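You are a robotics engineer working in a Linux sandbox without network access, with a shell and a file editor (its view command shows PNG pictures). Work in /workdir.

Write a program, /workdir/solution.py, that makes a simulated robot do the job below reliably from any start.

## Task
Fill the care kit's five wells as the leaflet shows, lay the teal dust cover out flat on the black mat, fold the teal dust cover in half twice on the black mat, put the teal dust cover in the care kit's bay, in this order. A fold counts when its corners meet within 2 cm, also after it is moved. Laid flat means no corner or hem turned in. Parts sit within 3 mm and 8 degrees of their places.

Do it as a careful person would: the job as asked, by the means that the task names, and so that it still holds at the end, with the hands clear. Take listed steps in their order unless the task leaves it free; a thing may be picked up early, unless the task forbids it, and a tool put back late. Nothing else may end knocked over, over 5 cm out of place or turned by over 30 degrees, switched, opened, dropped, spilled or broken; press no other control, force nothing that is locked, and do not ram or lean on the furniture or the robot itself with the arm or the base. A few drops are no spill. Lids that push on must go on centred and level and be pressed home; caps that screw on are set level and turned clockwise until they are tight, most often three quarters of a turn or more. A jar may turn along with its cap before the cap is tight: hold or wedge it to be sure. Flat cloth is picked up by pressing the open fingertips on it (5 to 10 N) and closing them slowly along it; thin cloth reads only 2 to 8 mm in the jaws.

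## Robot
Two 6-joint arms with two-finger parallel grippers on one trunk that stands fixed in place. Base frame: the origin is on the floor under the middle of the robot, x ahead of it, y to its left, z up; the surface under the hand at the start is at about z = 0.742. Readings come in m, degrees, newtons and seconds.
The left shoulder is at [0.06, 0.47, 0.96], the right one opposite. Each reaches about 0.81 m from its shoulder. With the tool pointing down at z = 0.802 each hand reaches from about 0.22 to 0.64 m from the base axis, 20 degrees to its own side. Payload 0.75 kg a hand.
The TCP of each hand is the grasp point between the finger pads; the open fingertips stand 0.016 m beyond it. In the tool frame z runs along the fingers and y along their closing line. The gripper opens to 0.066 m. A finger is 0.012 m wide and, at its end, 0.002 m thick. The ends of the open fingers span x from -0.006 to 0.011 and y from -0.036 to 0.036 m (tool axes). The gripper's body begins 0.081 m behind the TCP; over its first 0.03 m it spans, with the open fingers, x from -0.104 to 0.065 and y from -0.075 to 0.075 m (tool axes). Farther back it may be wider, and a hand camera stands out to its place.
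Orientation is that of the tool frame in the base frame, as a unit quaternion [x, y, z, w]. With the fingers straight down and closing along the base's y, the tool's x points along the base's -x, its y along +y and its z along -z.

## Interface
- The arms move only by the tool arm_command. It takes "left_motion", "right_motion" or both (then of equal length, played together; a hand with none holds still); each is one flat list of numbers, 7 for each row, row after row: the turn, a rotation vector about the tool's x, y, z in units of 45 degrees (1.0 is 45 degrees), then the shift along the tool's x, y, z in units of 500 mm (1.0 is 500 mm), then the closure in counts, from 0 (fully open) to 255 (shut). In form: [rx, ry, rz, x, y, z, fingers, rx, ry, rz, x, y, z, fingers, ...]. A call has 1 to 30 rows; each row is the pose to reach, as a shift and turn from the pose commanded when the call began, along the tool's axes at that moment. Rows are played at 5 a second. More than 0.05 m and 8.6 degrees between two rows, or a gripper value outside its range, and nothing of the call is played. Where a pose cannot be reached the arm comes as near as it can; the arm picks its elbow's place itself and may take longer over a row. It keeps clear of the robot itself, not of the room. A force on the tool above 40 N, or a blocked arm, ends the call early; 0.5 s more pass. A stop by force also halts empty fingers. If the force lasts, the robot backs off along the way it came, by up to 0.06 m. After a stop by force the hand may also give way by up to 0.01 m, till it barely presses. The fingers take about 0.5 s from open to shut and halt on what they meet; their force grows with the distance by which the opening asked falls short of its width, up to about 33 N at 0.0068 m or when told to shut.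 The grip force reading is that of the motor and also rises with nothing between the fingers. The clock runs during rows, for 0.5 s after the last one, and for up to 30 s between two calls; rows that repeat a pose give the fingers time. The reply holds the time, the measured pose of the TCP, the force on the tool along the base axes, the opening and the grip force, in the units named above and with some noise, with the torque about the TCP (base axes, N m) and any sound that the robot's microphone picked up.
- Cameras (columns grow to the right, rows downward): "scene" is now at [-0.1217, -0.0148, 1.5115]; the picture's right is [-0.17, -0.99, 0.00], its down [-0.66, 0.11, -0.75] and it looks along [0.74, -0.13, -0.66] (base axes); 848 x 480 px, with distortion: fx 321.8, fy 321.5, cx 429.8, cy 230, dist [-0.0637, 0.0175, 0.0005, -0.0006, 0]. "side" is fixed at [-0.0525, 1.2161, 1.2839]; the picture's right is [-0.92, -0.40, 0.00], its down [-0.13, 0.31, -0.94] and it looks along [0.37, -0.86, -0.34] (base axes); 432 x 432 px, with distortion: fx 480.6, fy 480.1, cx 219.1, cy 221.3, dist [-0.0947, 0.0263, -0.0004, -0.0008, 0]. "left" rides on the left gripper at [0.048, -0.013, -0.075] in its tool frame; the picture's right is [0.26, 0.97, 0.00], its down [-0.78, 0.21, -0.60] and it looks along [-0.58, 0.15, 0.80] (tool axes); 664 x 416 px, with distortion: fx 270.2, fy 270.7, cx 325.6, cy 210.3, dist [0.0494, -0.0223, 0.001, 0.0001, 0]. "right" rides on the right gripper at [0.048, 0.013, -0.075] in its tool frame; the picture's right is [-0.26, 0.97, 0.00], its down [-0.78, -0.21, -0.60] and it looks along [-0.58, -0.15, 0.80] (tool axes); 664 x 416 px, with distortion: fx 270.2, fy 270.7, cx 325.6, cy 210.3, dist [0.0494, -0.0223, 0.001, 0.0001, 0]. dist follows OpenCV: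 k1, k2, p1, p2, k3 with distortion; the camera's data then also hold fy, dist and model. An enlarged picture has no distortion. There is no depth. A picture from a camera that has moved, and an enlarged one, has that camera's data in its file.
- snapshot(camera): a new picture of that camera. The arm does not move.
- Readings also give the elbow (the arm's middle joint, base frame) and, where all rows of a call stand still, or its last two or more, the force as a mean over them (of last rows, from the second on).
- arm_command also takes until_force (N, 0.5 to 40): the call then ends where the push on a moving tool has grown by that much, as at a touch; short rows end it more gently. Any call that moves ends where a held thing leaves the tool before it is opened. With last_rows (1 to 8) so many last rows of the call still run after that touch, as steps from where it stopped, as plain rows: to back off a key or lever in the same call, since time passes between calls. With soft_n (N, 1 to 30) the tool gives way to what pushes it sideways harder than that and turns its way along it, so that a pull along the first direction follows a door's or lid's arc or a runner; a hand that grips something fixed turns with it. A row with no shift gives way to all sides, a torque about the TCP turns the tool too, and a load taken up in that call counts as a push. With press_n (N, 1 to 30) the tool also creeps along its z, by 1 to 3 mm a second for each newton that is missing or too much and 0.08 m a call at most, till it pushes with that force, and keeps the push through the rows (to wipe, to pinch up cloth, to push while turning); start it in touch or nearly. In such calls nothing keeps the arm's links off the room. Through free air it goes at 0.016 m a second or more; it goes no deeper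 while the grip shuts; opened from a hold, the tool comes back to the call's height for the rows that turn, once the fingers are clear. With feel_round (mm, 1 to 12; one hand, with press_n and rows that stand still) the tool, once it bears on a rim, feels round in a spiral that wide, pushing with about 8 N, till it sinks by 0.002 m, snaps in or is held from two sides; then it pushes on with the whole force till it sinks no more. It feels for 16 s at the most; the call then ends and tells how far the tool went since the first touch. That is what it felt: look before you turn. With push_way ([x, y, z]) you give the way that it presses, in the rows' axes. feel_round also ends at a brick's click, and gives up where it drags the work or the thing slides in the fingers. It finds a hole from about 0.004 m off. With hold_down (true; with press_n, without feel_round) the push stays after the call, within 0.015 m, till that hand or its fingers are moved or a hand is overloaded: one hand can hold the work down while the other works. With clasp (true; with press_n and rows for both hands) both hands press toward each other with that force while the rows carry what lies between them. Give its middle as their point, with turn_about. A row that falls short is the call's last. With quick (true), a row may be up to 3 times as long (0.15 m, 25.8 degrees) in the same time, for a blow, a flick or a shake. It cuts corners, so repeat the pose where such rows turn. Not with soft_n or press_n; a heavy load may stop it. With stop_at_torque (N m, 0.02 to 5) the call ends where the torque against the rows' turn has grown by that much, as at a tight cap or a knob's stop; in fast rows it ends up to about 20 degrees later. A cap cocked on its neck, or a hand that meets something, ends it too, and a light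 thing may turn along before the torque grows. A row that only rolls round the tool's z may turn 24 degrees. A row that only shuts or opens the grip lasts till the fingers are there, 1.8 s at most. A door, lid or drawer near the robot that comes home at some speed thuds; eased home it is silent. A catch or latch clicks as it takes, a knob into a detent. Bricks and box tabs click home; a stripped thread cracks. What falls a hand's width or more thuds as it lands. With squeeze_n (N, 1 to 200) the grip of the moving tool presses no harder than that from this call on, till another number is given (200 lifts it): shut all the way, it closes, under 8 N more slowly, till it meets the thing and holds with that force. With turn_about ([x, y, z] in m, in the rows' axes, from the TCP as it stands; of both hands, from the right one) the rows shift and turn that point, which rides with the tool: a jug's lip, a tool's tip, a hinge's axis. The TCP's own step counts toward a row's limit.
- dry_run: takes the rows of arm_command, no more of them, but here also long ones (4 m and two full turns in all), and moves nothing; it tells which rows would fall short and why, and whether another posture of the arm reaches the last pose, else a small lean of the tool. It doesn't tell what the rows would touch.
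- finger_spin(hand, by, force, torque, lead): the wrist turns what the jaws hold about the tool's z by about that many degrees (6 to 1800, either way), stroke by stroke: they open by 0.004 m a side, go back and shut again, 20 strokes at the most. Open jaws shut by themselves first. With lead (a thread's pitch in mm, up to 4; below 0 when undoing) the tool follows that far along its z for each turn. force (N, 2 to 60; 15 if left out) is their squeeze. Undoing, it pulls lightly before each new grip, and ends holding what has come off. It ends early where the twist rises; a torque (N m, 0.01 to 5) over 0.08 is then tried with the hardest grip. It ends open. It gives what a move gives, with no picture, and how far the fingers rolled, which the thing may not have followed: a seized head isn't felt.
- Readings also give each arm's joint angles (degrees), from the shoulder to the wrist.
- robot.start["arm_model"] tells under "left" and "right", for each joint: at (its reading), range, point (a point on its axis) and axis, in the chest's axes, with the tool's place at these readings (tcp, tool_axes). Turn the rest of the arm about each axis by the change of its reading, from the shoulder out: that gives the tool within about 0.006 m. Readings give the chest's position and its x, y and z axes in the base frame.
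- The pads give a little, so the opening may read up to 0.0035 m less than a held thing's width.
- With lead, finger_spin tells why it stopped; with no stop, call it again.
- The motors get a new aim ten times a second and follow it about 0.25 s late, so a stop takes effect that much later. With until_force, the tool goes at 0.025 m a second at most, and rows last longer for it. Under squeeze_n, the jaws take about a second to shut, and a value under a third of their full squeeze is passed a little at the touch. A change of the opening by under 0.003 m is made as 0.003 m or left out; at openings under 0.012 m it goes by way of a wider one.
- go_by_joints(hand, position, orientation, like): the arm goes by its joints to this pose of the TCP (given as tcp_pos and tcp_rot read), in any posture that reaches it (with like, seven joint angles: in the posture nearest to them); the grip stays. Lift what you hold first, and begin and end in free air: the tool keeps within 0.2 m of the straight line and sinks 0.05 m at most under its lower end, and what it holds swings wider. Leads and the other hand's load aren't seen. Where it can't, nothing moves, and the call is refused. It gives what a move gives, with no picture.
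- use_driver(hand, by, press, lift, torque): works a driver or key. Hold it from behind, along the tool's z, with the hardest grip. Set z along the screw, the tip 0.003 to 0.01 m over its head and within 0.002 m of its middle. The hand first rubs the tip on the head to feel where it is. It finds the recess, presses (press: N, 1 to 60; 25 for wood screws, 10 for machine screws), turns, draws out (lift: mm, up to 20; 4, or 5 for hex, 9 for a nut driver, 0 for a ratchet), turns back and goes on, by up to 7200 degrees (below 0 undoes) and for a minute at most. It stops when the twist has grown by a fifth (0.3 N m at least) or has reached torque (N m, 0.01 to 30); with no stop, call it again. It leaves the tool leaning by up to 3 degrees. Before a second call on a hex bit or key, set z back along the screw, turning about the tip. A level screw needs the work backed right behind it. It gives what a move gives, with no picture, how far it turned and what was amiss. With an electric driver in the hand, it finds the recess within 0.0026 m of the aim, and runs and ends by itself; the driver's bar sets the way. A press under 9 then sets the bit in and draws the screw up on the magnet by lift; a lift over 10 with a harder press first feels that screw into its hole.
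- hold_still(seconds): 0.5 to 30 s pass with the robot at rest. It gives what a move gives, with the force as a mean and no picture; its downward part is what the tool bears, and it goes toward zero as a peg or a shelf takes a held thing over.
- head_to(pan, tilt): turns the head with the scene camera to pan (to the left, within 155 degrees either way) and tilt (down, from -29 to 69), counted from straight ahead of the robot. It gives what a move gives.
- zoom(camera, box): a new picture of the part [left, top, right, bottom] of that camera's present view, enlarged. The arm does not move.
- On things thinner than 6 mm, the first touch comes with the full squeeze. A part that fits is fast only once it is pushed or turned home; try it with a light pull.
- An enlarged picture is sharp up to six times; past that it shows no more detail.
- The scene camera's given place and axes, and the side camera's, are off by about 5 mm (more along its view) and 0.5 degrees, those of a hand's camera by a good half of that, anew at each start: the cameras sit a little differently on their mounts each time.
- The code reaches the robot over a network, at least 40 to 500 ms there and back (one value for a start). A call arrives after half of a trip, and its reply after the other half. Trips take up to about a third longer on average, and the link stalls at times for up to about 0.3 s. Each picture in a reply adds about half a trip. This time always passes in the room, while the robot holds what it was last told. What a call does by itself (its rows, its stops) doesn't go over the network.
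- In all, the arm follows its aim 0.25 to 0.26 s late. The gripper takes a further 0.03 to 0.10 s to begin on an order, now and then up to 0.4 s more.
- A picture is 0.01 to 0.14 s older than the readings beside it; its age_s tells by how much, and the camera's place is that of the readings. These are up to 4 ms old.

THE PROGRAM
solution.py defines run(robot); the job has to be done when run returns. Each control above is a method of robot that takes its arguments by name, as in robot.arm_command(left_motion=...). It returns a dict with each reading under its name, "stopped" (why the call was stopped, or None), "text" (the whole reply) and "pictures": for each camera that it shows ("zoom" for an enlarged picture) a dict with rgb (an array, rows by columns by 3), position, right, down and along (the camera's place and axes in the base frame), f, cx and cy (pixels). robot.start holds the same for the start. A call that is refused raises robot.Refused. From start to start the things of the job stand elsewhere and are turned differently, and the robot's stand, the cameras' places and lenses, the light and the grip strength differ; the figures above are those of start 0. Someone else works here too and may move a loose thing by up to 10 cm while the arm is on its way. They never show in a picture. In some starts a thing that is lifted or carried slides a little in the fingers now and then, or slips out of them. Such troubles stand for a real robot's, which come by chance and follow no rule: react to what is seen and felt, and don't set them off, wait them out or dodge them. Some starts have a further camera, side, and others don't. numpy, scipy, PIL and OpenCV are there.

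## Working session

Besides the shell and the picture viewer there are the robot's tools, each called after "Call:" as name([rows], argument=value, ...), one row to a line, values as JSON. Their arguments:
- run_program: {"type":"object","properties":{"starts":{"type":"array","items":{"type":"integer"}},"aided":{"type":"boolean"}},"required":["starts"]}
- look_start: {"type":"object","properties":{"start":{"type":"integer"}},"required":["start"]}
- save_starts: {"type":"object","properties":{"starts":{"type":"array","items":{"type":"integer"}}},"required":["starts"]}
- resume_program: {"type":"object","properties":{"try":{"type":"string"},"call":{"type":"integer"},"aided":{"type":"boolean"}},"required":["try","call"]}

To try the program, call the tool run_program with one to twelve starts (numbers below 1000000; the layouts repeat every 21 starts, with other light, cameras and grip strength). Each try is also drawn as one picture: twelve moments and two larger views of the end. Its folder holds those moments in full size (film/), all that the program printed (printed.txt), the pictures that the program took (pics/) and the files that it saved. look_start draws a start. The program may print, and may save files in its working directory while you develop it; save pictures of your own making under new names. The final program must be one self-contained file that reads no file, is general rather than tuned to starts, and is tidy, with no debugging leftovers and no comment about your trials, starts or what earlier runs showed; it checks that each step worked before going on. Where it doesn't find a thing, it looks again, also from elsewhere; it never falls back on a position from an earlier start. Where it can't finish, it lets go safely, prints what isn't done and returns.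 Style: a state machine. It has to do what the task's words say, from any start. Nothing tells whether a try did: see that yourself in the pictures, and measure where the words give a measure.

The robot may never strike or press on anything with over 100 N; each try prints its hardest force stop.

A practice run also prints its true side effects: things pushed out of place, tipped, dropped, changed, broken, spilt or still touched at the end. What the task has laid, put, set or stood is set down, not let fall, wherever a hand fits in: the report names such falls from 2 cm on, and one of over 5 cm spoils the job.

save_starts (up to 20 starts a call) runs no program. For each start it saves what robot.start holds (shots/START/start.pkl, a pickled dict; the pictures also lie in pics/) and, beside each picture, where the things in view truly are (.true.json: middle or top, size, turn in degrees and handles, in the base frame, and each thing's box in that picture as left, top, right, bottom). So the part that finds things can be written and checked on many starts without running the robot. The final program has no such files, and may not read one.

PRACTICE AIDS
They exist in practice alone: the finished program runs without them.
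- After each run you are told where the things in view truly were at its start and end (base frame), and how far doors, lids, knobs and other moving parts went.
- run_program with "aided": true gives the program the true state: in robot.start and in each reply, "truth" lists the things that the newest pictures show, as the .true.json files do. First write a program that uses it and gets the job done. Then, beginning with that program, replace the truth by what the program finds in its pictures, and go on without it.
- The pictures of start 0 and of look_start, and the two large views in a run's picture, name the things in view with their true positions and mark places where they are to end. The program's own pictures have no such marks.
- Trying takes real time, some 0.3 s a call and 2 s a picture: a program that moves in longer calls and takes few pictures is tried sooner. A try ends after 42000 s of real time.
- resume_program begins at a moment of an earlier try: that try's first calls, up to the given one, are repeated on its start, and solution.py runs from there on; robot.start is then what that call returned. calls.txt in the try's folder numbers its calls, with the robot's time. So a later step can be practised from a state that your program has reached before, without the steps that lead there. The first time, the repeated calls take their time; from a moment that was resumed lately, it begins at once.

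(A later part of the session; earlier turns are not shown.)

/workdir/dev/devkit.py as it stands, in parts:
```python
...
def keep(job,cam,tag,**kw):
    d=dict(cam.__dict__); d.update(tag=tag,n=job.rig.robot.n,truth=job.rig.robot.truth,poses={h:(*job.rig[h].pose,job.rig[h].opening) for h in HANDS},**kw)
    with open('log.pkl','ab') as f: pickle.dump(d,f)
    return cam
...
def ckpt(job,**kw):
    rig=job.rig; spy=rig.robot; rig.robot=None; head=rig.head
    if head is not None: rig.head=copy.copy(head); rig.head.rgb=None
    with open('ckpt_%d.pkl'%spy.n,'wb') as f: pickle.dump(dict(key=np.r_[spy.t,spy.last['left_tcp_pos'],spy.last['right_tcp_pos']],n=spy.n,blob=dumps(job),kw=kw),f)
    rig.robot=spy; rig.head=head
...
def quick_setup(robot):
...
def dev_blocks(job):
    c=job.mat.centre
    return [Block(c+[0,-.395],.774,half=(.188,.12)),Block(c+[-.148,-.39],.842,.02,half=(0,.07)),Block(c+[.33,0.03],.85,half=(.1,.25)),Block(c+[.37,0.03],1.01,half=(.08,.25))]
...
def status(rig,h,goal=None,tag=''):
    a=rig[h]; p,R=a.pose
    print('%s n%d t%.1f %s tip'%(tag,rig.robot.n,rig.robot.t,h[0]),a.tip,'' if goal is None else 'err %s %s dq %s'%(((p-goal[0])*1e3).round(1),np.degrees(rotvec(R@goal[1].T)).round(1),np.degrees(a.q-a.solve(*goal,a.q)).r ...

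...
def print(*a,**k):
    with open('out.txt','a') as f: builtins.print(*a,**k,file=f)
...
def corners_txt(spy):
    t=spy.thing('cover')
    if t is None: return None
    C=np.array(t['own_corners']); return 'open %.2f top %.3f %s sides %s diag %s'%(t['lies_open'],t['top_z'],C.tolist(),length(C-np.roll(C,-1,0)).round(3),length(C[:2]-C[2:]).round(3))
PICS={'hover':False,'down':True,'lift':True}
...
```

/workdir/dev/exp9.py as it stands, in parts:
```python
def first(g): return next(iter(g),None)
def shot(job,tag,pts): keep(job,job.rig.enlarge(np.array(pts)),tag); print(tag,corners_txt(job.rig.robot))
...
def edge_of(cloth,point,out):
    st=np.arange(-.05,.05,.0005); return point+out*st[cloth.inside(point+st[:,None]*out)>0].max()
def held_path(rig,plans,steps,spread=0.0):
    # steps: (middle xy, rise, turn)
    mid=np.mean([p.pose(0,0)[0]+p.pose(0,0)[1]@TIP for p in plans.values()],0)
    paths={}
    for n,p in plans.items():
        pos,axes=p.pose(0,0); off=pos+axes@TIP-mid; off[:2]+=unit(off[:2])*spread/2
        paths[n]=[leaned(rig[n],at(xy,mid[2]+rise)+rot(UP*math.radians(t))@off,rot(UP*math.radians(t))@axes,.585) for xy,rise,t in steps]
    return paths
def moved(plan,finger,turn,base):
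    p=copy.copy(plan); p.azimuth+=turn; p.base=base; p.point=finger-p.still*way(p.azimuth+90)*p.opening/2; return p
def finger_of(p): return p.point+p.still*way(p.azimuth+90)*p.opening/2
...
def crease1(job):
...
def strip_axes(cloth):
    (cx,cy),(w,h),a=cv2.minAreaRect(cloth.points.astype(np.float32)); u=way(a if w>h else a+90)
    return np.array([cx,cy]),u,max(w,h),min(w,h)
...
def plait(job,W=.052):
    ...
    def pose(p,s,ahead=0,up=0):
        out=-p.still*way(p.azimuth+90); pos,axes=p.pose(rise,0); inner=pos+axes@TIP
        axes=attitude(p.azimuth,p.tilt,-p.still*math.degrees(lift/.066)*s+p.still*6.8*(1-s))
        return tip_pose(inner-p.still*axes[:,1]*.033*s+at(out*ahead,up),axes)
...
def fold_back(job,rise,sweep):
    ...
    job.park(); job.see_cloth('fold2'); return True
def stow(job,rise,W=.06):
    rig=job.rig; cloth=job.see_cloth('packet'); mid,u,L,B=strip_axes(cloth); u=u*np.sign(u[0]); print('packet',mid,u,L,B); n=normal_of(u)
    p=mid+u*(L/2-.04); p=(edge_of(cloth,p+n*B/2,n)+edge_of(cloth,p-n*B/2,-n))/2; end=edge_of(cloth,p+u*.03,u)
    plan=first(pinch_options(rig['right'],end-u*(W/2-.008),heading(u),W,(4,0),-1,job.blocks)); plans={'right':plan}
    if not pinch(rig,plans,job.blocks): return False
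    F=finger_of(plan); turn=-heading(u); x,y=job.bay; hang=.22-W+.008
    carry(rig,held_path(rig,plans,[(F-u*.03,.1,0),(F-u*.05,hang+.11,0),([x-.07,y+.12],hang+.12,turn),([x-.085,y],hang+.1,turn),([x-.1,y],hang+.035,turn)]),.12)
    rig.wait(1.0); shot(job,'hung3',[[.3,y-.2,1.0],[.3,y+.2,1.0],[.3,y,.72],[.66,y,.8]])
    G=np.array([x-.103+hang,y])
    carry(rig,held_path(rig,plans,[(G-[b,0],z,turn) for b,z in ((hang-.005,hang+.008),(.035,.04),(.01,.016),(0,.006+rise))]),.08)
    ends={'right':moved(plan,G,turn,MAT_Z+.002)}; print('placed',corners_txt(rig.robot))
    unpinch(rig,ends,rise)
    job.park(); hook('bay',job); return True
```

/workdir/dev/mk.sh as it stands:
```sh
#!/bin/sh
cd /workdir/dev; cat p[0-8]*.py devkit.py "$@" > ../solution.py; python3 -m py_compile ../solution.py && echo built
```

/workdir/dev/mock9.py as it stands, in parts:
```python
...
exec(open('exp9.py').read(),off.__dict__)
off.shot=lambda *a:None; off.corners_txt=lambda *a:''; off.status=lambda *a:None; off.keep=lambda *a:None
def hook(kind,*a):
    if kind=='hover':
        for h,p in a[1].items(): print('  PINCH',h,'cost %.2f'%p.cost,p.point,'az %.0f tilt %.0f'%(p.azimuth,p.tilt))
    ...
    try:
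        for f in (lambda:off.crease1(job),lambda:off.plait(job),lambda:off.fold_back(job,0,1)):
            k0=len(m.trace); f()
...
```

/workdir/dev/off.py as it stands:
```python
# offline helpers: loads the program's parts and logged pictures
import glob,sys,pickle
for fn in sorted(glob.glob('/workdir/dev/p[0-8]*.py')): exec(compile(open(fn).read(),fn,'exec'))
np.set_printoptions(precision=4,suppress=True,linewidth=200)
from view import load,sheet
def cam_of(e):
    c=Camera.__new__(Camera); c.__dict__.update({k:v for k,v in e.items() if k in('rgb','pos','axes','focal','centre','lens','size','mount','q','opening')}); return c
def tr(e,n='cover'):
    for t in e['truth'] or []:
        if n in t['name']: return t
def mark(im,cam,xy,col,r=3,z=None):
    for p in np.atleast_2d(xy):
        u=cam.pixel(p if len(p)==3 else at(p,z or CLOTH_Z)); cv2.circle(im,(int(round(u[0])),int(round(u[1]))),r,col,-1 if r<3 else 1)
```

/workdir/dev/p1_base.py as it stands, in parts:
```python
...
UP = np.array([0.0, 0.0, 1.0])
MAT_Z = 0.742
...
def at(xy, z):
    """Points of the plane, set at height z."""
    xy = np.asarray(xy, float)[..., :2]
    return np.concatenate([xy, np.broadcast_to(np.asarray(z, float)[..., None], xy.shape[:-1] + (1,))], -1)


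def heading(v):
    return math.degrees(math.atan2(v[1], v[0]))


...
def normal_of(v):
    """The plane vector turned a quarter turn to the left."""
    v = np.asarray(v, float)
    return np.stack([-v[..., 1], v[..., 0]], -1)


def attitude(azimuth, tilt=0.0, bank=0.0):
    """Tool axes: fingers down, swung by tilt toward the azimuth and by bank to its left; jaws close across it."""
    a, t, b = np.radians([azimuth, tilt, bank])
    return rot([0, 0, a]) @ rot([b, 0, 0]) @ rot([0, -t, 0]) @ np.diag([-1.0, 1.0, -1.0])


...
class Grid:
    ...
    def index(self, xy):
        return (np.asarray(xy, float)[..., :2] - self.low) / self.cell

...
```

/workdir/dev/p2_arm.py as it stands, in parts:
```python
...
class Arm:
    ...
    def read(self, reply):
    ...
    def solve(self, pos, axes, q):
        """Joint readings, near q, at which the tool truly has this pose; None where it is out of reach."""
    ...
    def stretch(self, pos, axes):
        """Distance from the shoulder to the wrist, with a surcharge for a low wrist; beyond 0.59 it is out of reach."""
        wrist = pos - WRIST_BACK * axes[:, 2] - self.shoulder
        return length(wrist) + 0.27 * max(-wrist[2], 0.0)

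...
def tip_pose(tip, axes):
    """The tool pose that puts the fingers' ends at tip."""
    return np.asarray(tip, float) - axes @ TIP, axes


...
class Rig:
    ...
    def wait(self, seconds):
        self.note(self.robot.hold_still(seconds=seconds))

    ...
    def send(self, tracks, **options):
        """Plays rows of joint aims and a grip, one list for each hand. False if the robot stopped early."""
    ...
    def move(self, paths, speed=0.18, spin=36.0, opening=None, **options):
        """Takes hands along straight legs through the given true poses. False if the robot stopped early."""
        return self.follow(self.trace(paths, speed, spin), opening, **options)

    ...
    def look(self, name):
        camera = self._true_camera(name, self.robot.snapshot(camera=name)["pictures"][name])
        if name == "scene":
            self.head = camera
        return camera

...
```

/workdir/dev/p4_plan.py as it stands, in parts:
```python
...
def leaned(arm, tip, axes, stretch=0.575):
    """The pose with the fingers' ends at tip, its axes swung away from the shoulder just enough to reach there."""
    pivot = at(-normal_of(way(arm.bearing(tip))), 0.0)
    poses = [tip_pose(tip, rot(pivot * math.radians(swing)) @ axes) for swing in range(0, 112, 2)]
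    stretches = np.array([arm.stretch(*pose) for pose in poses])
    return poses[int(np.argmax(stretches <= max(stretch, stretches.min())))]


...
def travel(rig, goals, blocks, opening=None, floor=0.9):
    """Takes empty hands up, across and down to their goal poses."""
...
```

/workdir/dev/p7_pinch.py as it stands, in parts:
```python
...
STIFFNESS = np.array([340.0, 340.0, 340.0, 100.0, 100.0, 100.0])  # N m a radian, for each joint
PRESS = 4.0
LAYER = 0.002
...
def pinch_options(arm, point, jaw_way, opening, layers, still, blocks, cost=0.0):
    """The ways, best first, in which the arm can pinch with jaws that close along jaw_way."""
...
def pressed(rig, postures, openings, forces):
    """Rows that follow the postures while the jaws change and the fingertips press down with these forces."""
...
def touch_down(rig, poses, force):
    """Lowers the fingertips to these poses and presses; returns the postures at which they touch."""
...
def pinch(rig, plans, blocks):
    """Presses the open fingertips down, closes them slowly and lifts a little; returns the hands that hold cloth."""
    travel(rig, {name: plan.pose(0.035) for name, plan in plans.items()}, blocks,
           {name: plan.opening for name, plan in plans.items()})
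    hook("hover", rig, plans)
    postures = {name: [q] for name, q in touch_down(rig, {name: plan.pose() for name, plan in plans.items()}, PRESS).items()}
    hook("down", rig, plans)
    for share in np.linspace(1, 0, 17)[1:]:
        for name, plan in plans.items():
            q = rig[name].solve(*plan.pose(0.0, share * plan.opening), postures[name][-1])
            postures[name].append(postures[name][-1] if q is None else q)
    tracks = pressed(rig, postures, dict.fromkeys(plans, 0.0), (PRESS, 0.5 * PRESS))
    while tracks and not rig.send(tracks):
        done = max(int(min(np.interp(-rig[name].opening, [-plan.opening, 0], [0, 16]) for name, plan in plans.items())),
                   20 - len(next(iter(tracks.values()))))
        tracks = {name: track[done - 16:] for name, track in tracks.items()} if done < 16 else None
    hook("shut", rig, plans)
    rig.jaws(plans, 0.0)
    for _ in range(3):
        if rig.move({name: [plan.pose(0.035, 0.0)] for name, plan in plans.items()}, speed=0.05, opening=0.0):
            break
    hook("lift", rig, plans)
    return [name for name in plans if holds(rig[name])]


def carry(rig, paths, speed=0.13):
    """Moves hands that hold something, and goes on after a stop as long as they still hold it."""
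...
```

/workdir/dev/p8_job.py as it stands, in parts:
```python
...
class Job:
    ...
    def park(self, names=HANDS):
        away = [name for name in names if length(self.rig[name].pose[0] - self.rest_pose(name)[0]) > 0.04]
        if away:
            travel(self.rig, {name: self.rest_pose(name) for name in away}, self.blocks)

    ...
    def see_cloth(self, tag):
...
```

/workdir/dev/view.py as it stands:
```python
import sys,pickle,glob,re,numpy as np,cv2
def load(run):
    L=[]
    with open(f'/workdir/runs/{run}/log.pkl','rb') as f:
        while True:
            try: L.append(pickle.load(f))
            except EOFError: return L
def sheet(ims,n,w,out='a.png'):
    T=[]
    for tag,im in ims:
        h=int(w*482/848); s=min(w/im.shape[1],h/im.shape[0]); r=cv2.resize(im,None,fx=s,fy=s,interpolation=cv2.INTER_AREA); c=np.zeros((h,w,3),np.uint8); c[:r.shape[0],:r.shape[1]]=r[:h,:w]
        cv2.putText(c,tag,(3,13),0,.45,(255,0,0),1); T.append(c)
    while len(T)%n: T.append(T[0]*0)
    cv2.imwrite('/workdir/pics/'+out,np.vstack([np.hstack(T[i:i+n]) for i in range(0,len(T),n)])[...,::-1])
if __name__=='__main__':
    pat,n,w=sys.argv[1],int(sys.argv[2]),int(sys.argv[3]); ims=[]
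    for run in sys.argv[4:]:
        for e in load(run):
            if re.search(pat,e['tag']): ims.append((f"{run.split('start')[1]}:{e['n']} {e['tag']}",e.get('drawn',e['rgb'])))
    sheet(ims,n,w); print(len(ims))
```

View /workdir/pics/a.png

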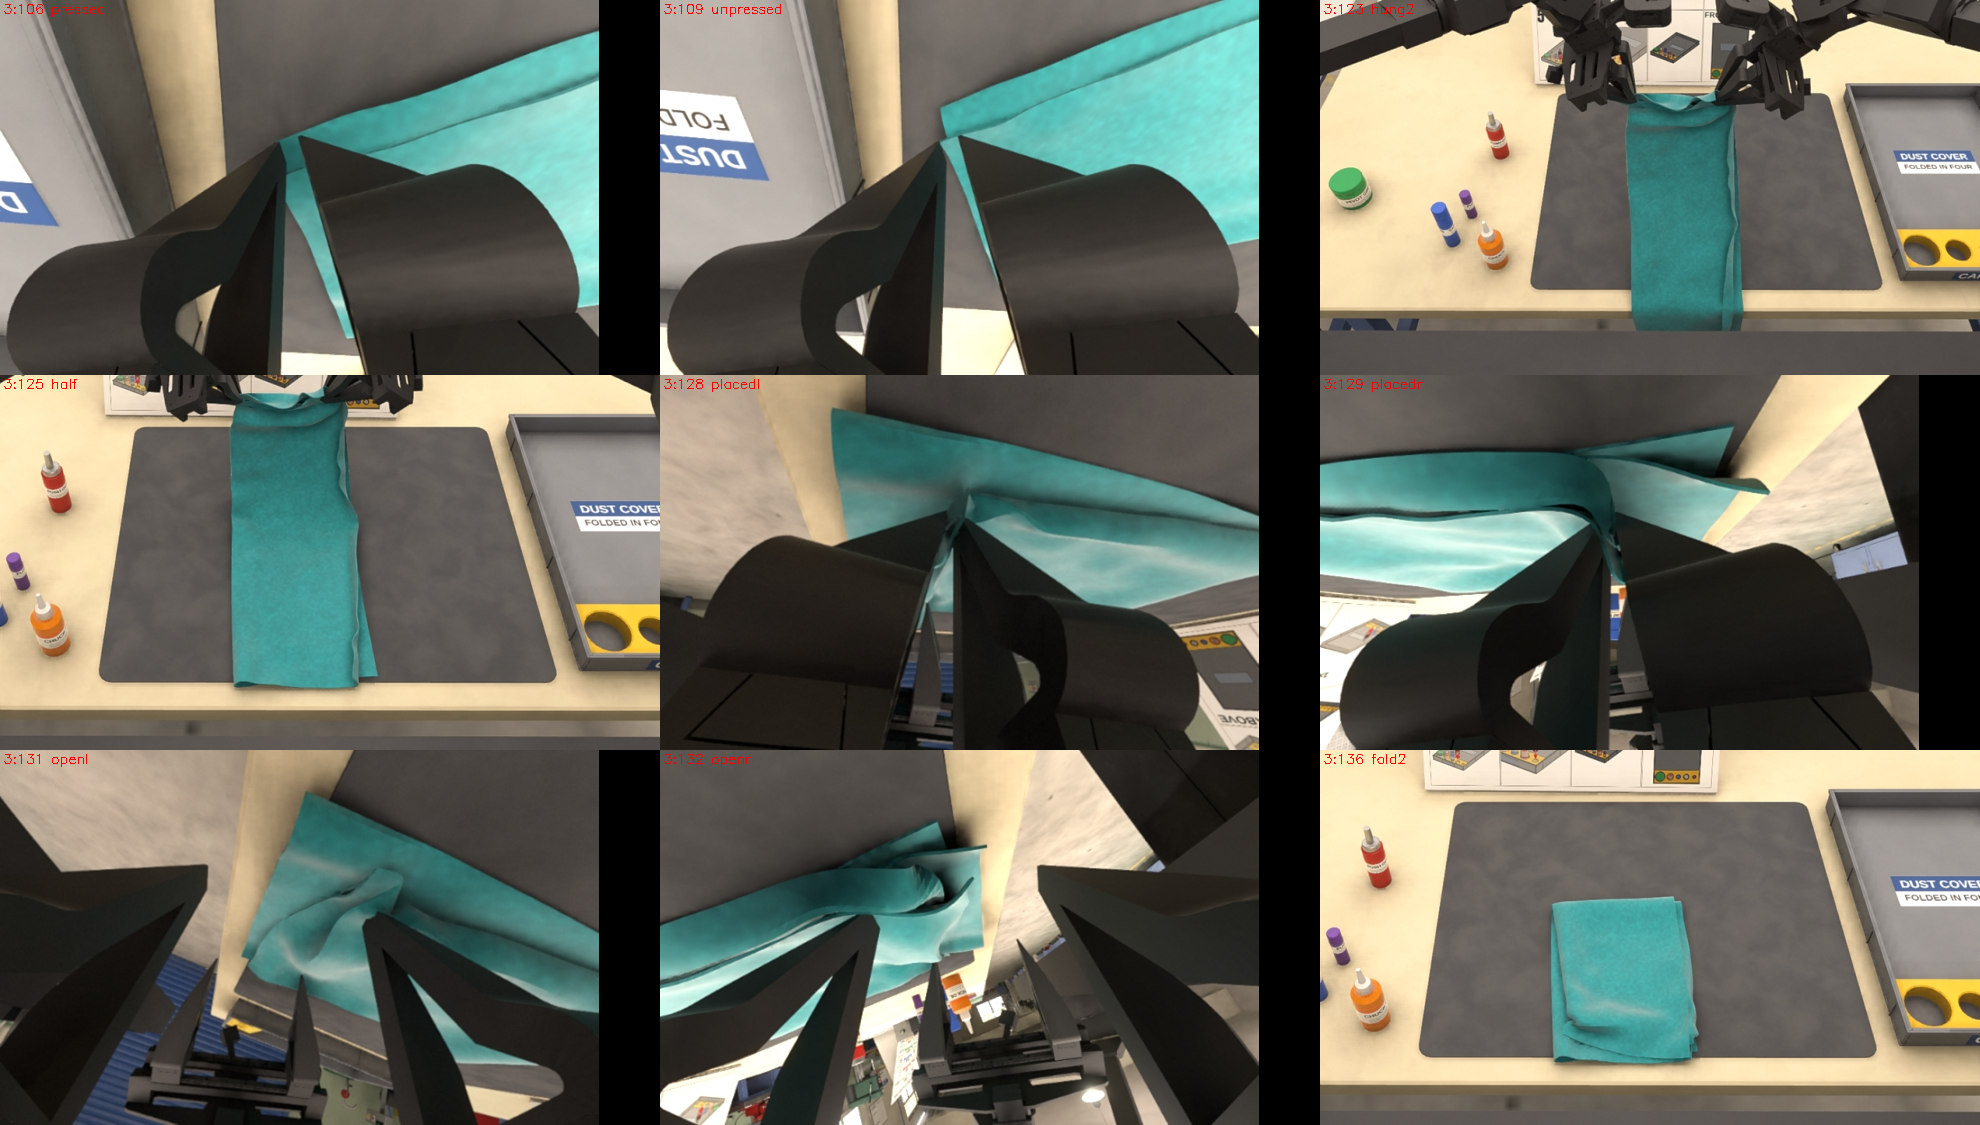

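```bash
cd /workdir; python3 -c "import mujoco; print(mujoco.__version__)"; for s in 6 1 9 2 3; do echo == $s; grep -E "^SEE inspect|PINCH|STATE (lay_flat|lay_diag|fold_once)" runs/012_start$s/out.txt | awk '/STATE fold_once/{exit}{print}' | cut -c1-170; done
```

```text
3.10.0
== 6
SEE inspect 8 open 0.18 top 0.815 [[0.535, 0.154, 0.743], [0.608, 0.08, 0.745], [0.532, 0.127, 0.809], [0.351, 0.154, 0.743]] sides [0.104 0.11  0.195 0.184] diag [0.071 
  PINCH left cost 0.00 [0.3443 0.1216] w 0.040 floor 0.7425 az -47
  PINCH left cost 0.73 [ 0.4696 -0.0098] w 0.064 floor 0.7437 az -74
  PINCH right cost 0.09 [0.3049 0.0135] w 0.064 floor 0.7420 az 39
== STATE lay_diagonal 39 t 86
SEE inspect 46 open 0.57 top 0.776 [[0.341, 0.229, 0.744], [0.588, 0.4, 0.758], [0.357, 0.043, 0.743], [0.597, -0.1, 0.747]] sides [0.301 0.425 0.279 0.417] diag [0.187 0
  PINCH left cost 0.17 [0.3515 0.2164] w 0.064 floor 0.7420 az -8
  PINCH right cost 8.13 [ 0.6023 -0.0978] w 0.040 floor 0.7448 az 65
== STATE lay_flat 54 t 129
SEE inspect 62 open 0.95 top 0.768 [[0.616, 0.311, 0.768], [0.327, 0.343, 0.743], [0.31, -0.095, 0.743], [0.613, -0.096, 0.756]] sides [0.292 0.438 0.303 0.407] diag [0.5
== 1
SEE inspect 8 open 0.21 top 0.801 [[0.512, 0.115, 0.743], [0.608, 0.097, 0.743], [0.414, 0.062, 0.754], [0.345, 0.026, 0.743]] sides [0.098 0.197 0.079 0.189] diag [0.112
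  PINCH left cost 0.21 [0.3591 0.0109] w 0.040 floor 0.7425 az -19
SEE inspect 21 open 0.22 top 0.801 [[0.512, 0.115, 0.743], [0.608, 0.097, 0.743], [0.411, 0.06, 0.752], [0.339, 0.025, 0.743]] sides [0.098 0.201 0.081 0.195] diag [0.115
  PINCH left cost 0.28 [0.3576 0.0239] w 0.061 floor 0.7420 az -14
  PINCH right cost 0.41 [ 0.4644 -0.018 ] w 0.064 floor 0.7429 az 60
  PINCH left cost 0.60 [0.4926 0.1609] w 0.040 floor 0.7425 az -98
  PINCH left cost 0.80 [0.4858 0.1609] w 0.062 floor 0.7420 az -107
== STATE lay_diagonal 65 t 151
SEE inspect 72 open 0.56 top 0.776 [[0.33, 0.022, 0.743], [0.586, -0.159, 0.749], [0.368, 0.192, 0.747], [0.59, 0.332, 0.757]] sides [0.314 0.413 0.263 0.405] diag [0.174
  PINCH left cost 0.10 [0.3849 0.1787] w 0.040 floor 0.7425 az -15
  PINCH right cost 3.50 [ 0.5955 -0.1406] w 0.040 floor 0.7448 az 87
== STATE lay_flat 80 t 184
SEE inspect 88 open 0.96 top 0.762 [[0.3, -0.134, 0.743], [0.612, -0.155, 0.743], [0.632, 0.272, 0.759], [0.349, 0.281, 0.762]] sides [0.313 0.428 0.283 0.418] diag [0.52
== 9
SEE inspect 8 open 0.21 top 0.813 [[0.565, 0.214, 0.743], [0.634, 0.138, 0.743], [0.53, 0.21, 0.81], [0.359, 0.206, 0.743]] sides [0.103 0.143 0.184 0.206] diag [0.076 0.
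  PINCH left cost 0.00 [0.3574 0.1803] w 0.040 floor 0.7425 az -40
SEE inspect 21 open 0.22 top 0.813 [[0.565, 0.214, 0.743], [0.634, 0.138, 0.743], [0.529, 0.209, 0.809], [0.352, 0.202, 0.743]] sides [0.103 0.143 0.189 0.213] diag [0.07
  PINCH left cost 0.01 [0.3611 0.1883] w 0.064 floor 0.7420 az -35
  PINCH right cost 0.56 [ 0.4379 -0.0247] w 0.040 floor 0.7434 az -260
  PINCH right cost 0.53 [ 0.4462 -0.0249] w 0.064 floor 0.7429 az -263
== STATE lay_diagonal 50 t 111
SEE inspect 57 open 0.55 top 0.774 [[0.343, 0.045, 0.743], [0.596, -0.11, 0.752], [0.34, 0.231, 0.743], [0.596, 0.385, 0.754]] sides [0.297 0.426 0.299 0.424] diag [0.186
  PINCH left cost 0.13 [0.3501 0.2224] w 0.064 floor 0.7420 az -12
  PINCH right cost 5.60 [ 0.5961 -0.0923] w 0.040 floor 0.7448 az 65
== STATE lay_flat 65 t 146
SEE inspect 73 open 0.93 top 0.764 [[0.314, -0.11, 0.743], [0.597, -0.089, 0.761], [0.622, 0.306, 0.764], [0.323, 0.325, 0.758]] sides [0.284 0.396 0.3   0.435] diag [0.5
== 2
SEE inspect 8 open 0.21 top 0.813 [[0.524, -0.077, 0.743], [0.592, -0.155, 0.743], [0.504, -0.099, 0.806], [0.324, -0.089, 0.743]] sides [0.103 0.122 0.191 0.2  ] diag [0
  PINCH left cost 0.82 [ 0.3385 -0.0858] w 0.040 floor 0.7442 az -30
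SEE inspect 21 open 0.22 top 0.814 [[0.524, -0.077, 0.743], [0.592, -0.155, 0.743], [0.497, -0.1, 0.808], [0.322, -0.081, 0.743]] sides [0.103 0.128 0.188 0.202] diag [0.
  PINCH left cost 0.76 [ 0.3295 -0.0905] w 0.064 floor 0.7437 az -36
  PINCH right cost 0.00 [ 0.4795 -0.1467] w 0.040 floor 0.7425 az 34
== STATE lay_diagonal 37 t 85
SEE inspect 44 open 0.56 top 0.774 [[0.337, -0.251, 0.743], [0.566, -0.401, 0.762], [0.345, -0.078, 0.743], [0.591, 0.091, 0.746]] sides [0.274 0.392 0.298 0.426] diag [0
  PINCH left cost 0.66 [ 0.3523 -0.0849] w 0.032 floor 0.7442 az -52
  PINCH right cost 0.56 [ 0.5901 -0.3946] w 0.052 floor 0.7420 az -52
== STATE lay_flat 53 t 128
  PINCH left cost 0.16 [ 0.288 -0.078] w 0.060 floor 0.7429 az -66
== STATE lay_diagonal 73 t 188
SEE inspect 82 open 0.56 top 0.773 [[0.327, -0.244, 0.743], [0.555, -0.42, 0.762], [0.343, -0.075, 0.743], [0.606, 0.081, 0.75]] sides [0.289 0.405 0.306 0.428] diag [0.1
  PINCH left cost 0.65 [ 0.3506 -0.0807] w 0.032 floor 0.7442 az -55
  PINCH right cost 0.63 [ 0.5736 -0.4064] w 0.045 floor 0.7420 az -57
== STATE lay_flat 90 t 231
SEE inspect 99 open 0.94 top 0.768 [[0.309, -0.38, 0.743], [0.622, -0.344, 0.75], [0.613, 0.055, 0.743], [0.301, 0.058, 0.748]] sides [0.315 0.399 0.312 0.438] diag [0.53
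== 3
SEE inspect 8 open 0.20 top 0.815 [[0.502, -0.112, 0.743], [0.579, -0.156, 0.743], [0.43, -0.1, 0.767], [0.304, -0.143, 0.743]] sides [0.089 0.161 0.135 0.2  ] diag [0.07
  PINCH right cost 0.89 [ 0.3236 -0.1375] w 0.040 floor 0.7425 az -24
  PINCH left cost 0.19 [0.4605 0.061 ] w 0.040 floor 0.7434 az -60
  PINCH right cost 0.07 [ 0.4022 -0.1407] w 0.060 floor 0.7420 az 65
== STATE lay_diagonal 39 t 88
SEE inspect 46 open 0.57 top 0.774 [[0.345, 0.05, 0.747], [0.593, 0.197, 0.746], [0.335, -0.147, 0.748], [0.582, -0.303, 0.751]] sides [0.288 0.43  0.292 0.425] diag [0.1
  PINCH left cost 0.00 [0.3585 0.0421] w 0.032 floor 0.7425 az -55
  PINCH right cost 1.01 [ 0.5803 -0.2848] w 0.060 floor 0.7420 az -260
== STATE lay_flat 55 t 121
SEE inspect 67 open 0.96 top 0.766 [[0.598, 0.156, 0.743], [0.296, 0.146, 0.751], [0.319, -0.285, 0.748], [0.614, -0.27, 0.766]] sides [0.302 0.432 0.296 0.427] diag [0.5
```

```bash
cd /workdir/dev
cat > run10.py <<'E'
def tent(job):
    rig=job.rig; cloth=job.see_cloth('strip'); c=job.mat.centre; s=-np.sign(c[1])
    mid,u,L,B=strip_axes(cloth); n=normal_of(u); n*=np.sign(n[0]); A,Bh=('right','left') if s>0 else ('left','right')
    edge=edge_of(cloth,mid+n*B/2,n); hem=edge_of(cloth,mid-n*B/2,-n)
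    plan=first(pinch_options(rig[A],edge-n*.010,heading(u),.056,(2,2),0,job.blocks)); plans={A:plan}
    az=heading(n); pose=tip_pose(at(hem-n*.05,MAT_Z+.05),attitude(az,45))
    print('B stretch',rig[Bh].stretch(*pose))
    travel(rig,{Bh:pose},job.blocks,.06)
    print(pinch(rig,plans,job.blocks)); P=plan.point
    box=at([[.26,c[1]-.27],[.26,c[1]+.27],[.68,c[1]-.27],[.68,c[1]+.27]],MAT_Z)
    for d,z in ((0,.035),(.025,.03),(.05,.03),(.05,.06),(.075,.03),(.02,.08),(-.02,.11)):
        carry(rig,held_path(rig,plans,[(P+n*d,z,0)]),.05); shot(job,'tent %.3f %.3f'%(d,z),box); keep(job,rig.look(Bh),'tentB')
def run(robot):
    global JOB
    t0=time.time(); spy,job,rig=quick_setup(robot); JOB=job; job.blocks=dev_blocks(job); job.bay=job.mat.centre+[.035,-.395]; rig.look('scene')
    PICS.update(down=False,lift=True,open=True)
    try: tent(job)
    except Exception:
        import traceback; print(traceback.format_exc())
    print(time.time()-t0)
E
./mk.sh exp9.py run10.py
```

```text
built
```

Call:
resume_program(try="015_start3", call=100, aided=true)

```text
start 3: the program ran to its end; ended at 212 s after 2 calls; force stops 0; side effects: none; picture: runs/017_start3/film.png
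truly, at the start (base frame, m): small grease tub middle [0.44, 0.466, 0.764], turned 74.0 degrees; oil dropper bottle middle [0.327, 0.223, 0.789], turned 61.0 degrees; spare tap tube middle [0.359, 0.294, 0.784], turned -77.0 degrees; push grease gun middle [0.532, 0.251, 0.789], turned 36.0 degrees; fuse vial middle [0.407, 0.275, 0.768], turned -98.0 degrees; teal dust cover middle [0.46, -0.152, 0.767], its own corners [[0.502, -0.112, 0.743], [0.579, -0.156, 0.743], [0.43, -0.1, 0.767], [0.304, -0.143, 0.743]], 20% lying open; black mat top [0.48, -0.08, 0.742], turned -90.0 degrees; care kit's bay top [0.515, -0.475, 0.744], turned -90.0 degrees
truly, at the end (base frame, m): small grease tub middle [0.44, 0.466, 0.764], turned 74.0 degrees; oil dropper bottle middle [0.327, 0.223, 0.789], turned 61.0 degrees; spare tap tube middle [0.359, 0.294, 0.784], turned -77.0 degrees; push grease gun middle [0.532, 0.251, 0.789], turned 36.0 degrees; fuse vial middle [0.407, 0.275, 0.768], turned -98.0 degrees; teal dust cover middle [0.457, -0.086, 0.746], its own corners [[0.309, 0.09, 0.743], [0.317, 0.089, 0.76], [0.497, -0.308, 0.755], [0.496, -0.3, 0.743]], 48% lying open; black mat top [0.48, -0.08, 0.742], turned -90.0 degrees; care kit's bay top [0.515, -0.475, 0.744], turned -90.0 degrees; care kit case middle [0.482, -0.475, 0.757], turned -90.0 degrees
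```

```bash
cd /workdir; cat runs/017_start3/out.txt | cut -c1-260; python3 dev/view.py 'tent|lift' 4 500 017_start3
```

```text
resumed from (np.float64(0.002900000000000127), '/workdir/runs/015_start3/ckpt_100.pkl')
SEE strip 102 open 0.48 top 0.760 [[0.309, 0.09, 0.743], [0.317, 0.089, 0.76], [0.497, -0.308, 0.755], [0.496, -0.3, 0.743]] sides [0.019 0.436 0.014 0.433] diag [0.44  0.429] area 0.0667
B stretch 0.6868618829059772
Traceback (most recent call last):
  File "solution.py", line 1617, in run
    try: tent(job)
         ~~~~^^^^^
  File "solution.py", line 1608, in tent
    travel(rig,{Bh:pose},job.blocks,.06)
    ~~~~~~^^^^^^^^^^^^^^^^^^^^^^^^^^^^^^
  File "solution.py", line 769, in travel
    raise Trouble("there is no clear way for the hand")
<run_path>.Trouble: there is no clear way for the hand

7.7947609424591064Traceback (most recent call last):
  File "/workdir/dev/view.py", line 20, in <module>
    sheet(ims,n,w); print(len(ims))
    ~~~~~^^^^^^^^^
  File "/workdir/dev/view.py", line 14, in sheet
    cv2.imwrite('/workdir/pics/'+out,np.vstack([np.hstack(T[i:i+n]) for i in range(0,len(T),n)])[...,::-1])
                                     ~~~~~~~~~^^^^^^^^^^^^^^^^^^^^^^^^^^^^^^^^^^^^^^^^^^^^^^^^^^
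    return _nx.concatenate(arrs, 0, dtype=dtype, casting=casting)
           ~~~~~~~~~~~~~~~^^^^^^^^^^^^^^^^^^^^^^^^^^^^^^^^^^^^^^^
ValueError: need at least one array to concatenate
```

```bash
cd /workdir/dev; sed -i '/travel(rig,{Bh:pose}/d; s/; keep(job,rig.look(Bh),.tentB.)//' run10.py; ./mk.sh exp9.py run10.py
```

```text
built
```

Call:
resume_program(try="015_start3", call=100, aided=true)

```text
start 3: the program ran to its end; ended at 239 s after 22 calls; force stops 0; side effects: kit cover is still touched; picture: runs/018_start3/film.png
truly, at the start (base frame, m): small grease tub middle [0.44, 0.466, 0.764], turned 74.0 degrees; oil dropper bottle middle [0.327, 0.223, 0.789], turned 61.0 degrees; spare tap tube middle [0.359, 0.294, 0.784], turned -77.0 degrees; push grease gun middle [0.532, 0.251, 0.789], turned 36.0 degrees; fuse vial middle [0.407, 0.275, 0.768], turned -98.0 degrees; teal dust cover middle [0.46, -0.152, 0.767], its own corners [[0.502, -0.112, 0.743], [0.579, -0.156, 0.743], [0.43, -0.1, 0.767], [0.304, -0.143, 0.743]], 20% lying open; black mat top [0.48, -0.08, 0.742], turned -90.0 degrees; care kit's bay top [0.515, -0.475, 0.744], turned -90.0 degrees
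truly, at the end (base frame, m): small grease tub middle [0.44, 0.466, 0.764], turned 74.0 degrees; oil dropper bottle middle [0.327, 0.223, 0.789], turned 61.0 degrees; spare tap tube middle [0.359, 0.294, 0.784], turned -77.0 degrees; push grease gun middle [0.532, 0.251, 0.789], turned 36.0 degrees; fuse vial middle [0.407, 0.275, 0.768], turned -98.0 degrees; teal dust cover middle [0.484, -0.07, 0.774], its own corners [[0.341, 0.049, 0.743], [0.371, 0.045, 0.752], [0.512, -0.219, 0.746], [0.483, -0.249, 0.743]], 30% lying open; black mat top [0.48, -0.08, 0.742], turned -90.0 degrees; care kit's bay top [0.515, -0.475, 0.744], turned -90.0 degrees; care kit leaflet middle [0.795, 0.004, 0.873], turned -91.0 degrees; care kit case middle [0.482, -0.475, 0.757], turned -90.0 degrees
```

```bash
cd /workdir; cat runs/018_start3/out.txt | cut -c1-260; python3 dev/view.py 'tent|lift' 3 660 018_start3
```

```text
resumed from (np.float64(0.002900000000000127), '/workdir/runs/015_start3/ckpt_100.pkl')
SEE strip 102 open 0.48 top 0.760 [[0.309, 0.09, 0.743], [0.317, 0.089, 0.76], [0.497, -0.308, 0.755], [0.496, -0.3, 0.743]] sides [0.019 0.436 0.014 0.433] diag [0.44  0.429] area 0.0667
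B stretch 0.6873655343661559
  PINCH right cost 0.69 [ 0.5211 -0.0591] w 0.056 az 24 tilt 20 (2, 2) 0
  down off [ 0.1 -1.7 -1. ] n104 t219.2 r tip [ 0.5212 -0.0608  0.7457]  F [5.1 3.1 7.1] w 0.0557 bank 0.08 tilt -19.99
  shut off [ 0.1 -0.1  1.3] n105 t224.7 r tip [ 0.5212 -0.0592  0.748 ]  F [-2.1 -1.5  0.6] w 0.0021 bank -0.01 tilt -20.02
  lift off [0.3 1.2 0.8] n107 t227.0 r tip [ 0.5214 -0.0578  0.7826]  F [ 3.5  4.7 -8.4] w 0.0021 bank 0.21 tilt -20.21
['right']
tent 0.000 0.035 open 0.45 top 0.796 [[0.312, 0.086, 0.743], [0.332, 0.075, 0.755], [0.507, -0.275, 0.753], [0.493, -0.296, 0.743]] sides [0.026 0.391 0.027 0.423] diag [0.41  0.405]
tent 0.025 0.030 open 0.47 top 0.791 [[0.314, 0.076, 0.743], [0.339, 0.065, 0.754], [0.504, -0.267, 0.75], [0.483, -0.288, 0.743]] sides [0.029 0.371 0.031 0.401] diag [0.392 0.381]
tent 0.050 0.030 open 0.47 top 0.790 [[0.324, 0.06, 0.743], [0.354, 0.054, 0.754], [0.505, -0.251, 0.75], [0.476, -0.271, 0.743]] sides [0.033 0.34  0.036 0.364] diag [0.36  0.347]
tent 0.050 0.060 open 0.44 top 0.819 [[0.335, 0.055, 0.743], [0.365, 0.05, 0.754], [0.51, -0.239, 0.749], [0.482, -0.259, 0.743]] sides [0.032 0.323 0.035 0.347] diag [0.342 0.331]
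tent 0.075 0.030 open 0.45 top 0.789 [[0.34, 0.048, 0.743], [0.371, 0.044, 0.754], [0.512, -0.231, 0.749], [0.483, -0.249, 0.743]] sides [0.033 0.309 0.035 0.33 ] diag [0.328 0.314]
tent 0.020 0.080 open 0.37 top 0.842 [[0.341, 0.049, 0.743], [0.371, 0.045, 0.752], [0.512, -0.232, 0.749], [0.483, -0.249, 0.743]] sides [0.032 0.311 0.034 0.33 ] diag [0.329 0.315]
tent -0.020 0.110 open 0.30 top 0.870 [[0.341, 0.049, 0.743], [0.371, 0.045, 0.752], [0.512, -0.219, 0.746], [0.483, -0.249, 0.743]] sides [0.032 0.299 0.042 0.33 ] diag [0.318 0.315]
249.1904604434967
8
```

View /workdir/pics/a.png

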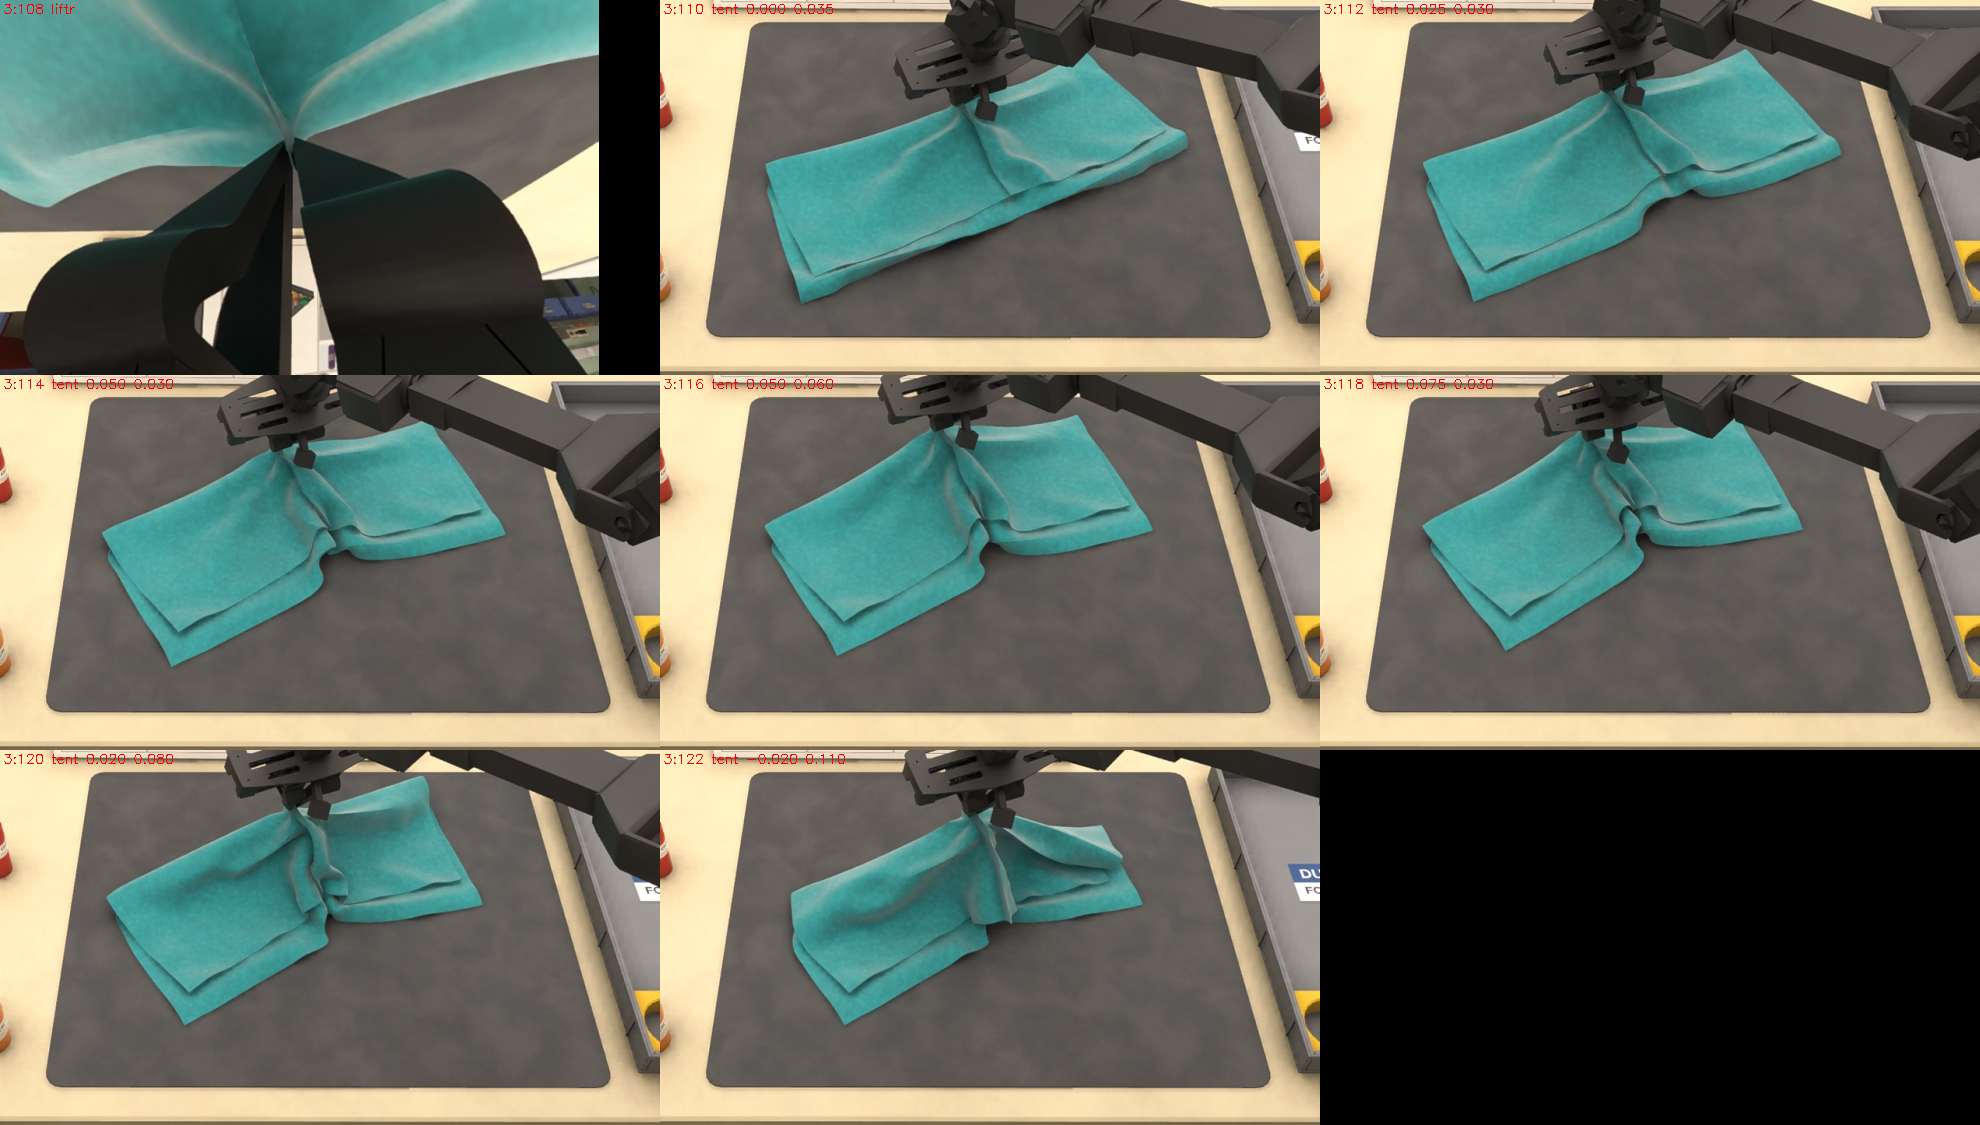

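```bash
cd /workdir/dev; sed -i 's/^PRESS = 4.0/PRESS = 7.0/; s/(PRESS, 0.5 \* PRESS)/(PRESS, 0.7 * PRESS)/' p7_pinch.py; python3 - <<'E'
s=open('exp9.py').read()
a=s.index('def stow(')
s=s[:a]+'''def spread_out(rig,plans,force):
    # the pinch played backward
    postures={n:[q] for n,q in touch_down(rig,{n:p.pose(0,0) for n,p in plans.items()},force).items()}
    print('  down',corners_txt(rig.robot))
    for n,p in plans.items(): status(rig,n,p.pose(0,0),'  pressed'); keep(JOB,rig.look(n),'placed'+n[0])
    for share in np.linspace(0,1,13)[1:]:
        for n,p in plans.items():
            q=rig[n].solve(*p.pose(0,share*p.opening),postures[n][-1]); postures[n].append(postures[n][-1] if q is None else q)
    rig.send(pressed(rig,postures,{n:p.opening for n,p in plans.items()},(force,force)))
    for n,p in plans.items(): status(rig,n,p.pose(),'  opened')
    hook('open',rig,plans)
    rig.move({n:[leaned(rig[n],rig[n].tip+.06*UP,rig[n].pose[1],.587)] for n in plans},speed=.08)
def stow(job,W=.06):
    rig=job.rig; cloth=job.see_cloth('packet'); mid,u,L,B=strip_axes(cloth); u=u*np.sign(u[0]); print('packet',mid,u,L,B); n=normal_of(u)
    p=mid+u*(L/2-.04); p=(edge_of(cloth,p+n*B/2,n)+edge_of(cloth,p-n*B/2,-n))/2; end=edge_of(cloth,p+u*.03,u)
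    plan=first(pinch_options(rig['right'],end-u*(W/2-.008),heading(u),W,(4,0),-1,job.blocks)); plans={'right':plan}
    if not pinch(rig,plans,job.blocks): return False
    print('lifted',corners_txt(rig.robot))
    F=finger_of(plan); turn=-heading(u); x,y=job.bay; hang=.22-W+.008
    carry(rig,held_path(rig,plans,[(F-u*.04,.09,0),(F-u*.08,hang+.05,0),(F-u*.05,hang+.1,0),([x-.08,y+.12],hang+.1,turn),([x-.11,y],hang+.08,turn),([x-.125,y],hang+.03,turn)]),.12)
    rig.wait(1.0); shot(job,'hung3',[[.3,y-.2,1.0],[.3,y+.2,1.0],[.3,y,.72],[.66,y,.8]])
    carry(rig,held_path(rig,plans,[([x+a,y],z,turn) for a,z in ((-.125,hang+.012),(-.095,hang-.012),(-.025,hang-.05),(.04,.07),(.07,.03),(.073,.008))]),.07)
    ends={'right':moved(plan,np.array([x+.073,y]),turn,MAT_Z+.002)}; print('placed',corners_txt(rig.robot))
    spread_out(rig,ends,3.0)
    job.park(); hook('bay',job); return True
'''
open('exp9.py','w').write(s)
open('run9.py','w').write('''def run(robot):
    global JOB
    t0=time.time(); spy,job,rig=quick_setup(robot); JOB=job; job.blocks=dev_blocks(job); job.bay=job.mat.centre+[.035,-.395]; rig.look('scene')
    st=job.kw['state']; PICS.update(down=False,lift=True,open=True)
    try:
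        if st=='fold_once' and crease1(job): st='fold_twice'; ckpt(job,state=st); print('== CKPT',spy.n)
        if st=='fold_twice' and plait(job): st='half'; ckpt(job,state=st); print('== CKPT',spy.n)
        if st=='half' and fold_back(job,0.002,1): st='stow'; ckpt(job,state=st); print('== CKPT',spy.n)
        if st=='stow': stow(job)
    except Exception:
        import traceback; print(traceback.format_exc())
    print(time.time()-t0)
''')
m=open('mock9.py').read().replace("lambda:off.fold_back(job,0,1)","lambda:off.fold_back(job,0,1),lambda:off.stow(job)").replace("off.keep=lambda *a:None","off.keep=lambda *a:None; off.JOB=None")
open('mock9.py','w').write(m)
E
timeout 500 python3 mock9.py 2>&1 | grep -E "====|gap|Troub|Error|PINCH right"; ./mk.sh exp9.py run9.py
```

```text
    raise Trouble(f"the {name} hand cannot reach {np.round(pose[0], 3)}")
off.Trouble: the right hand cannot reach [ 0.593 -0.581  0.771]
===== 0.12
  PINCH right cost 0.33 [ 0.4538 -0.089 ] az 90 tilt 0
   t39 gap 2 between 100
  PINCH right cost 2.47 [ 0.4177 -0.0772] az 156 tilt 20
   t66 gap 15 between 12
   t84 gap -1 between 23
  PINCH right cost 2.36 [ 0.5037 -0.0313] az 90 tilt 34
   t126 gap 24 between 100
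===== 0.07
  PINCH right cost 0.39 [ 0.4538 -0.139 ] az 90 tilt 0
   t38 gap 9 between 100
  PINCH right cost 3.82 [ 0.4177 -0.1272] az 156 tilt 34
   t70 gap 25 between 14
   t88 gap 12 between 22
  PINCH right cost 2.39 [ 0.5037 -0.0307] az 90 tilt 34
   t131 gap 24 between 100
===== -0.08
  PINCH right cost 0.67 [ 0.4538 -0.289 ] az 90 tilt 0
   t38 gap 5 between 100
  PINCH right cost 2.10 [0.3216 0.0721] az 24 tilt 34
   t67 gap 24 between 14
   t85 gap 36 between 22
  PINCH right cost 2.39 [ 0.5037 -0.0308] az 90 tilt 34
   t130 gap 24 between 100
===== -0.18
  PINCH right cost 0.96 [ 0.4538 -0.389 ] az 90 tilt 0
   t40 gap 0 between 100
  PINCH right cost 2.77 [ 0.3216 -0.0078] az 24 tilt 40
   t67 gap 16 between 8
   t85 gap 27 between 23
  PINCH right cost 2.37 [ 0.5037 -0.0312] az 90 tilt 34
built
```

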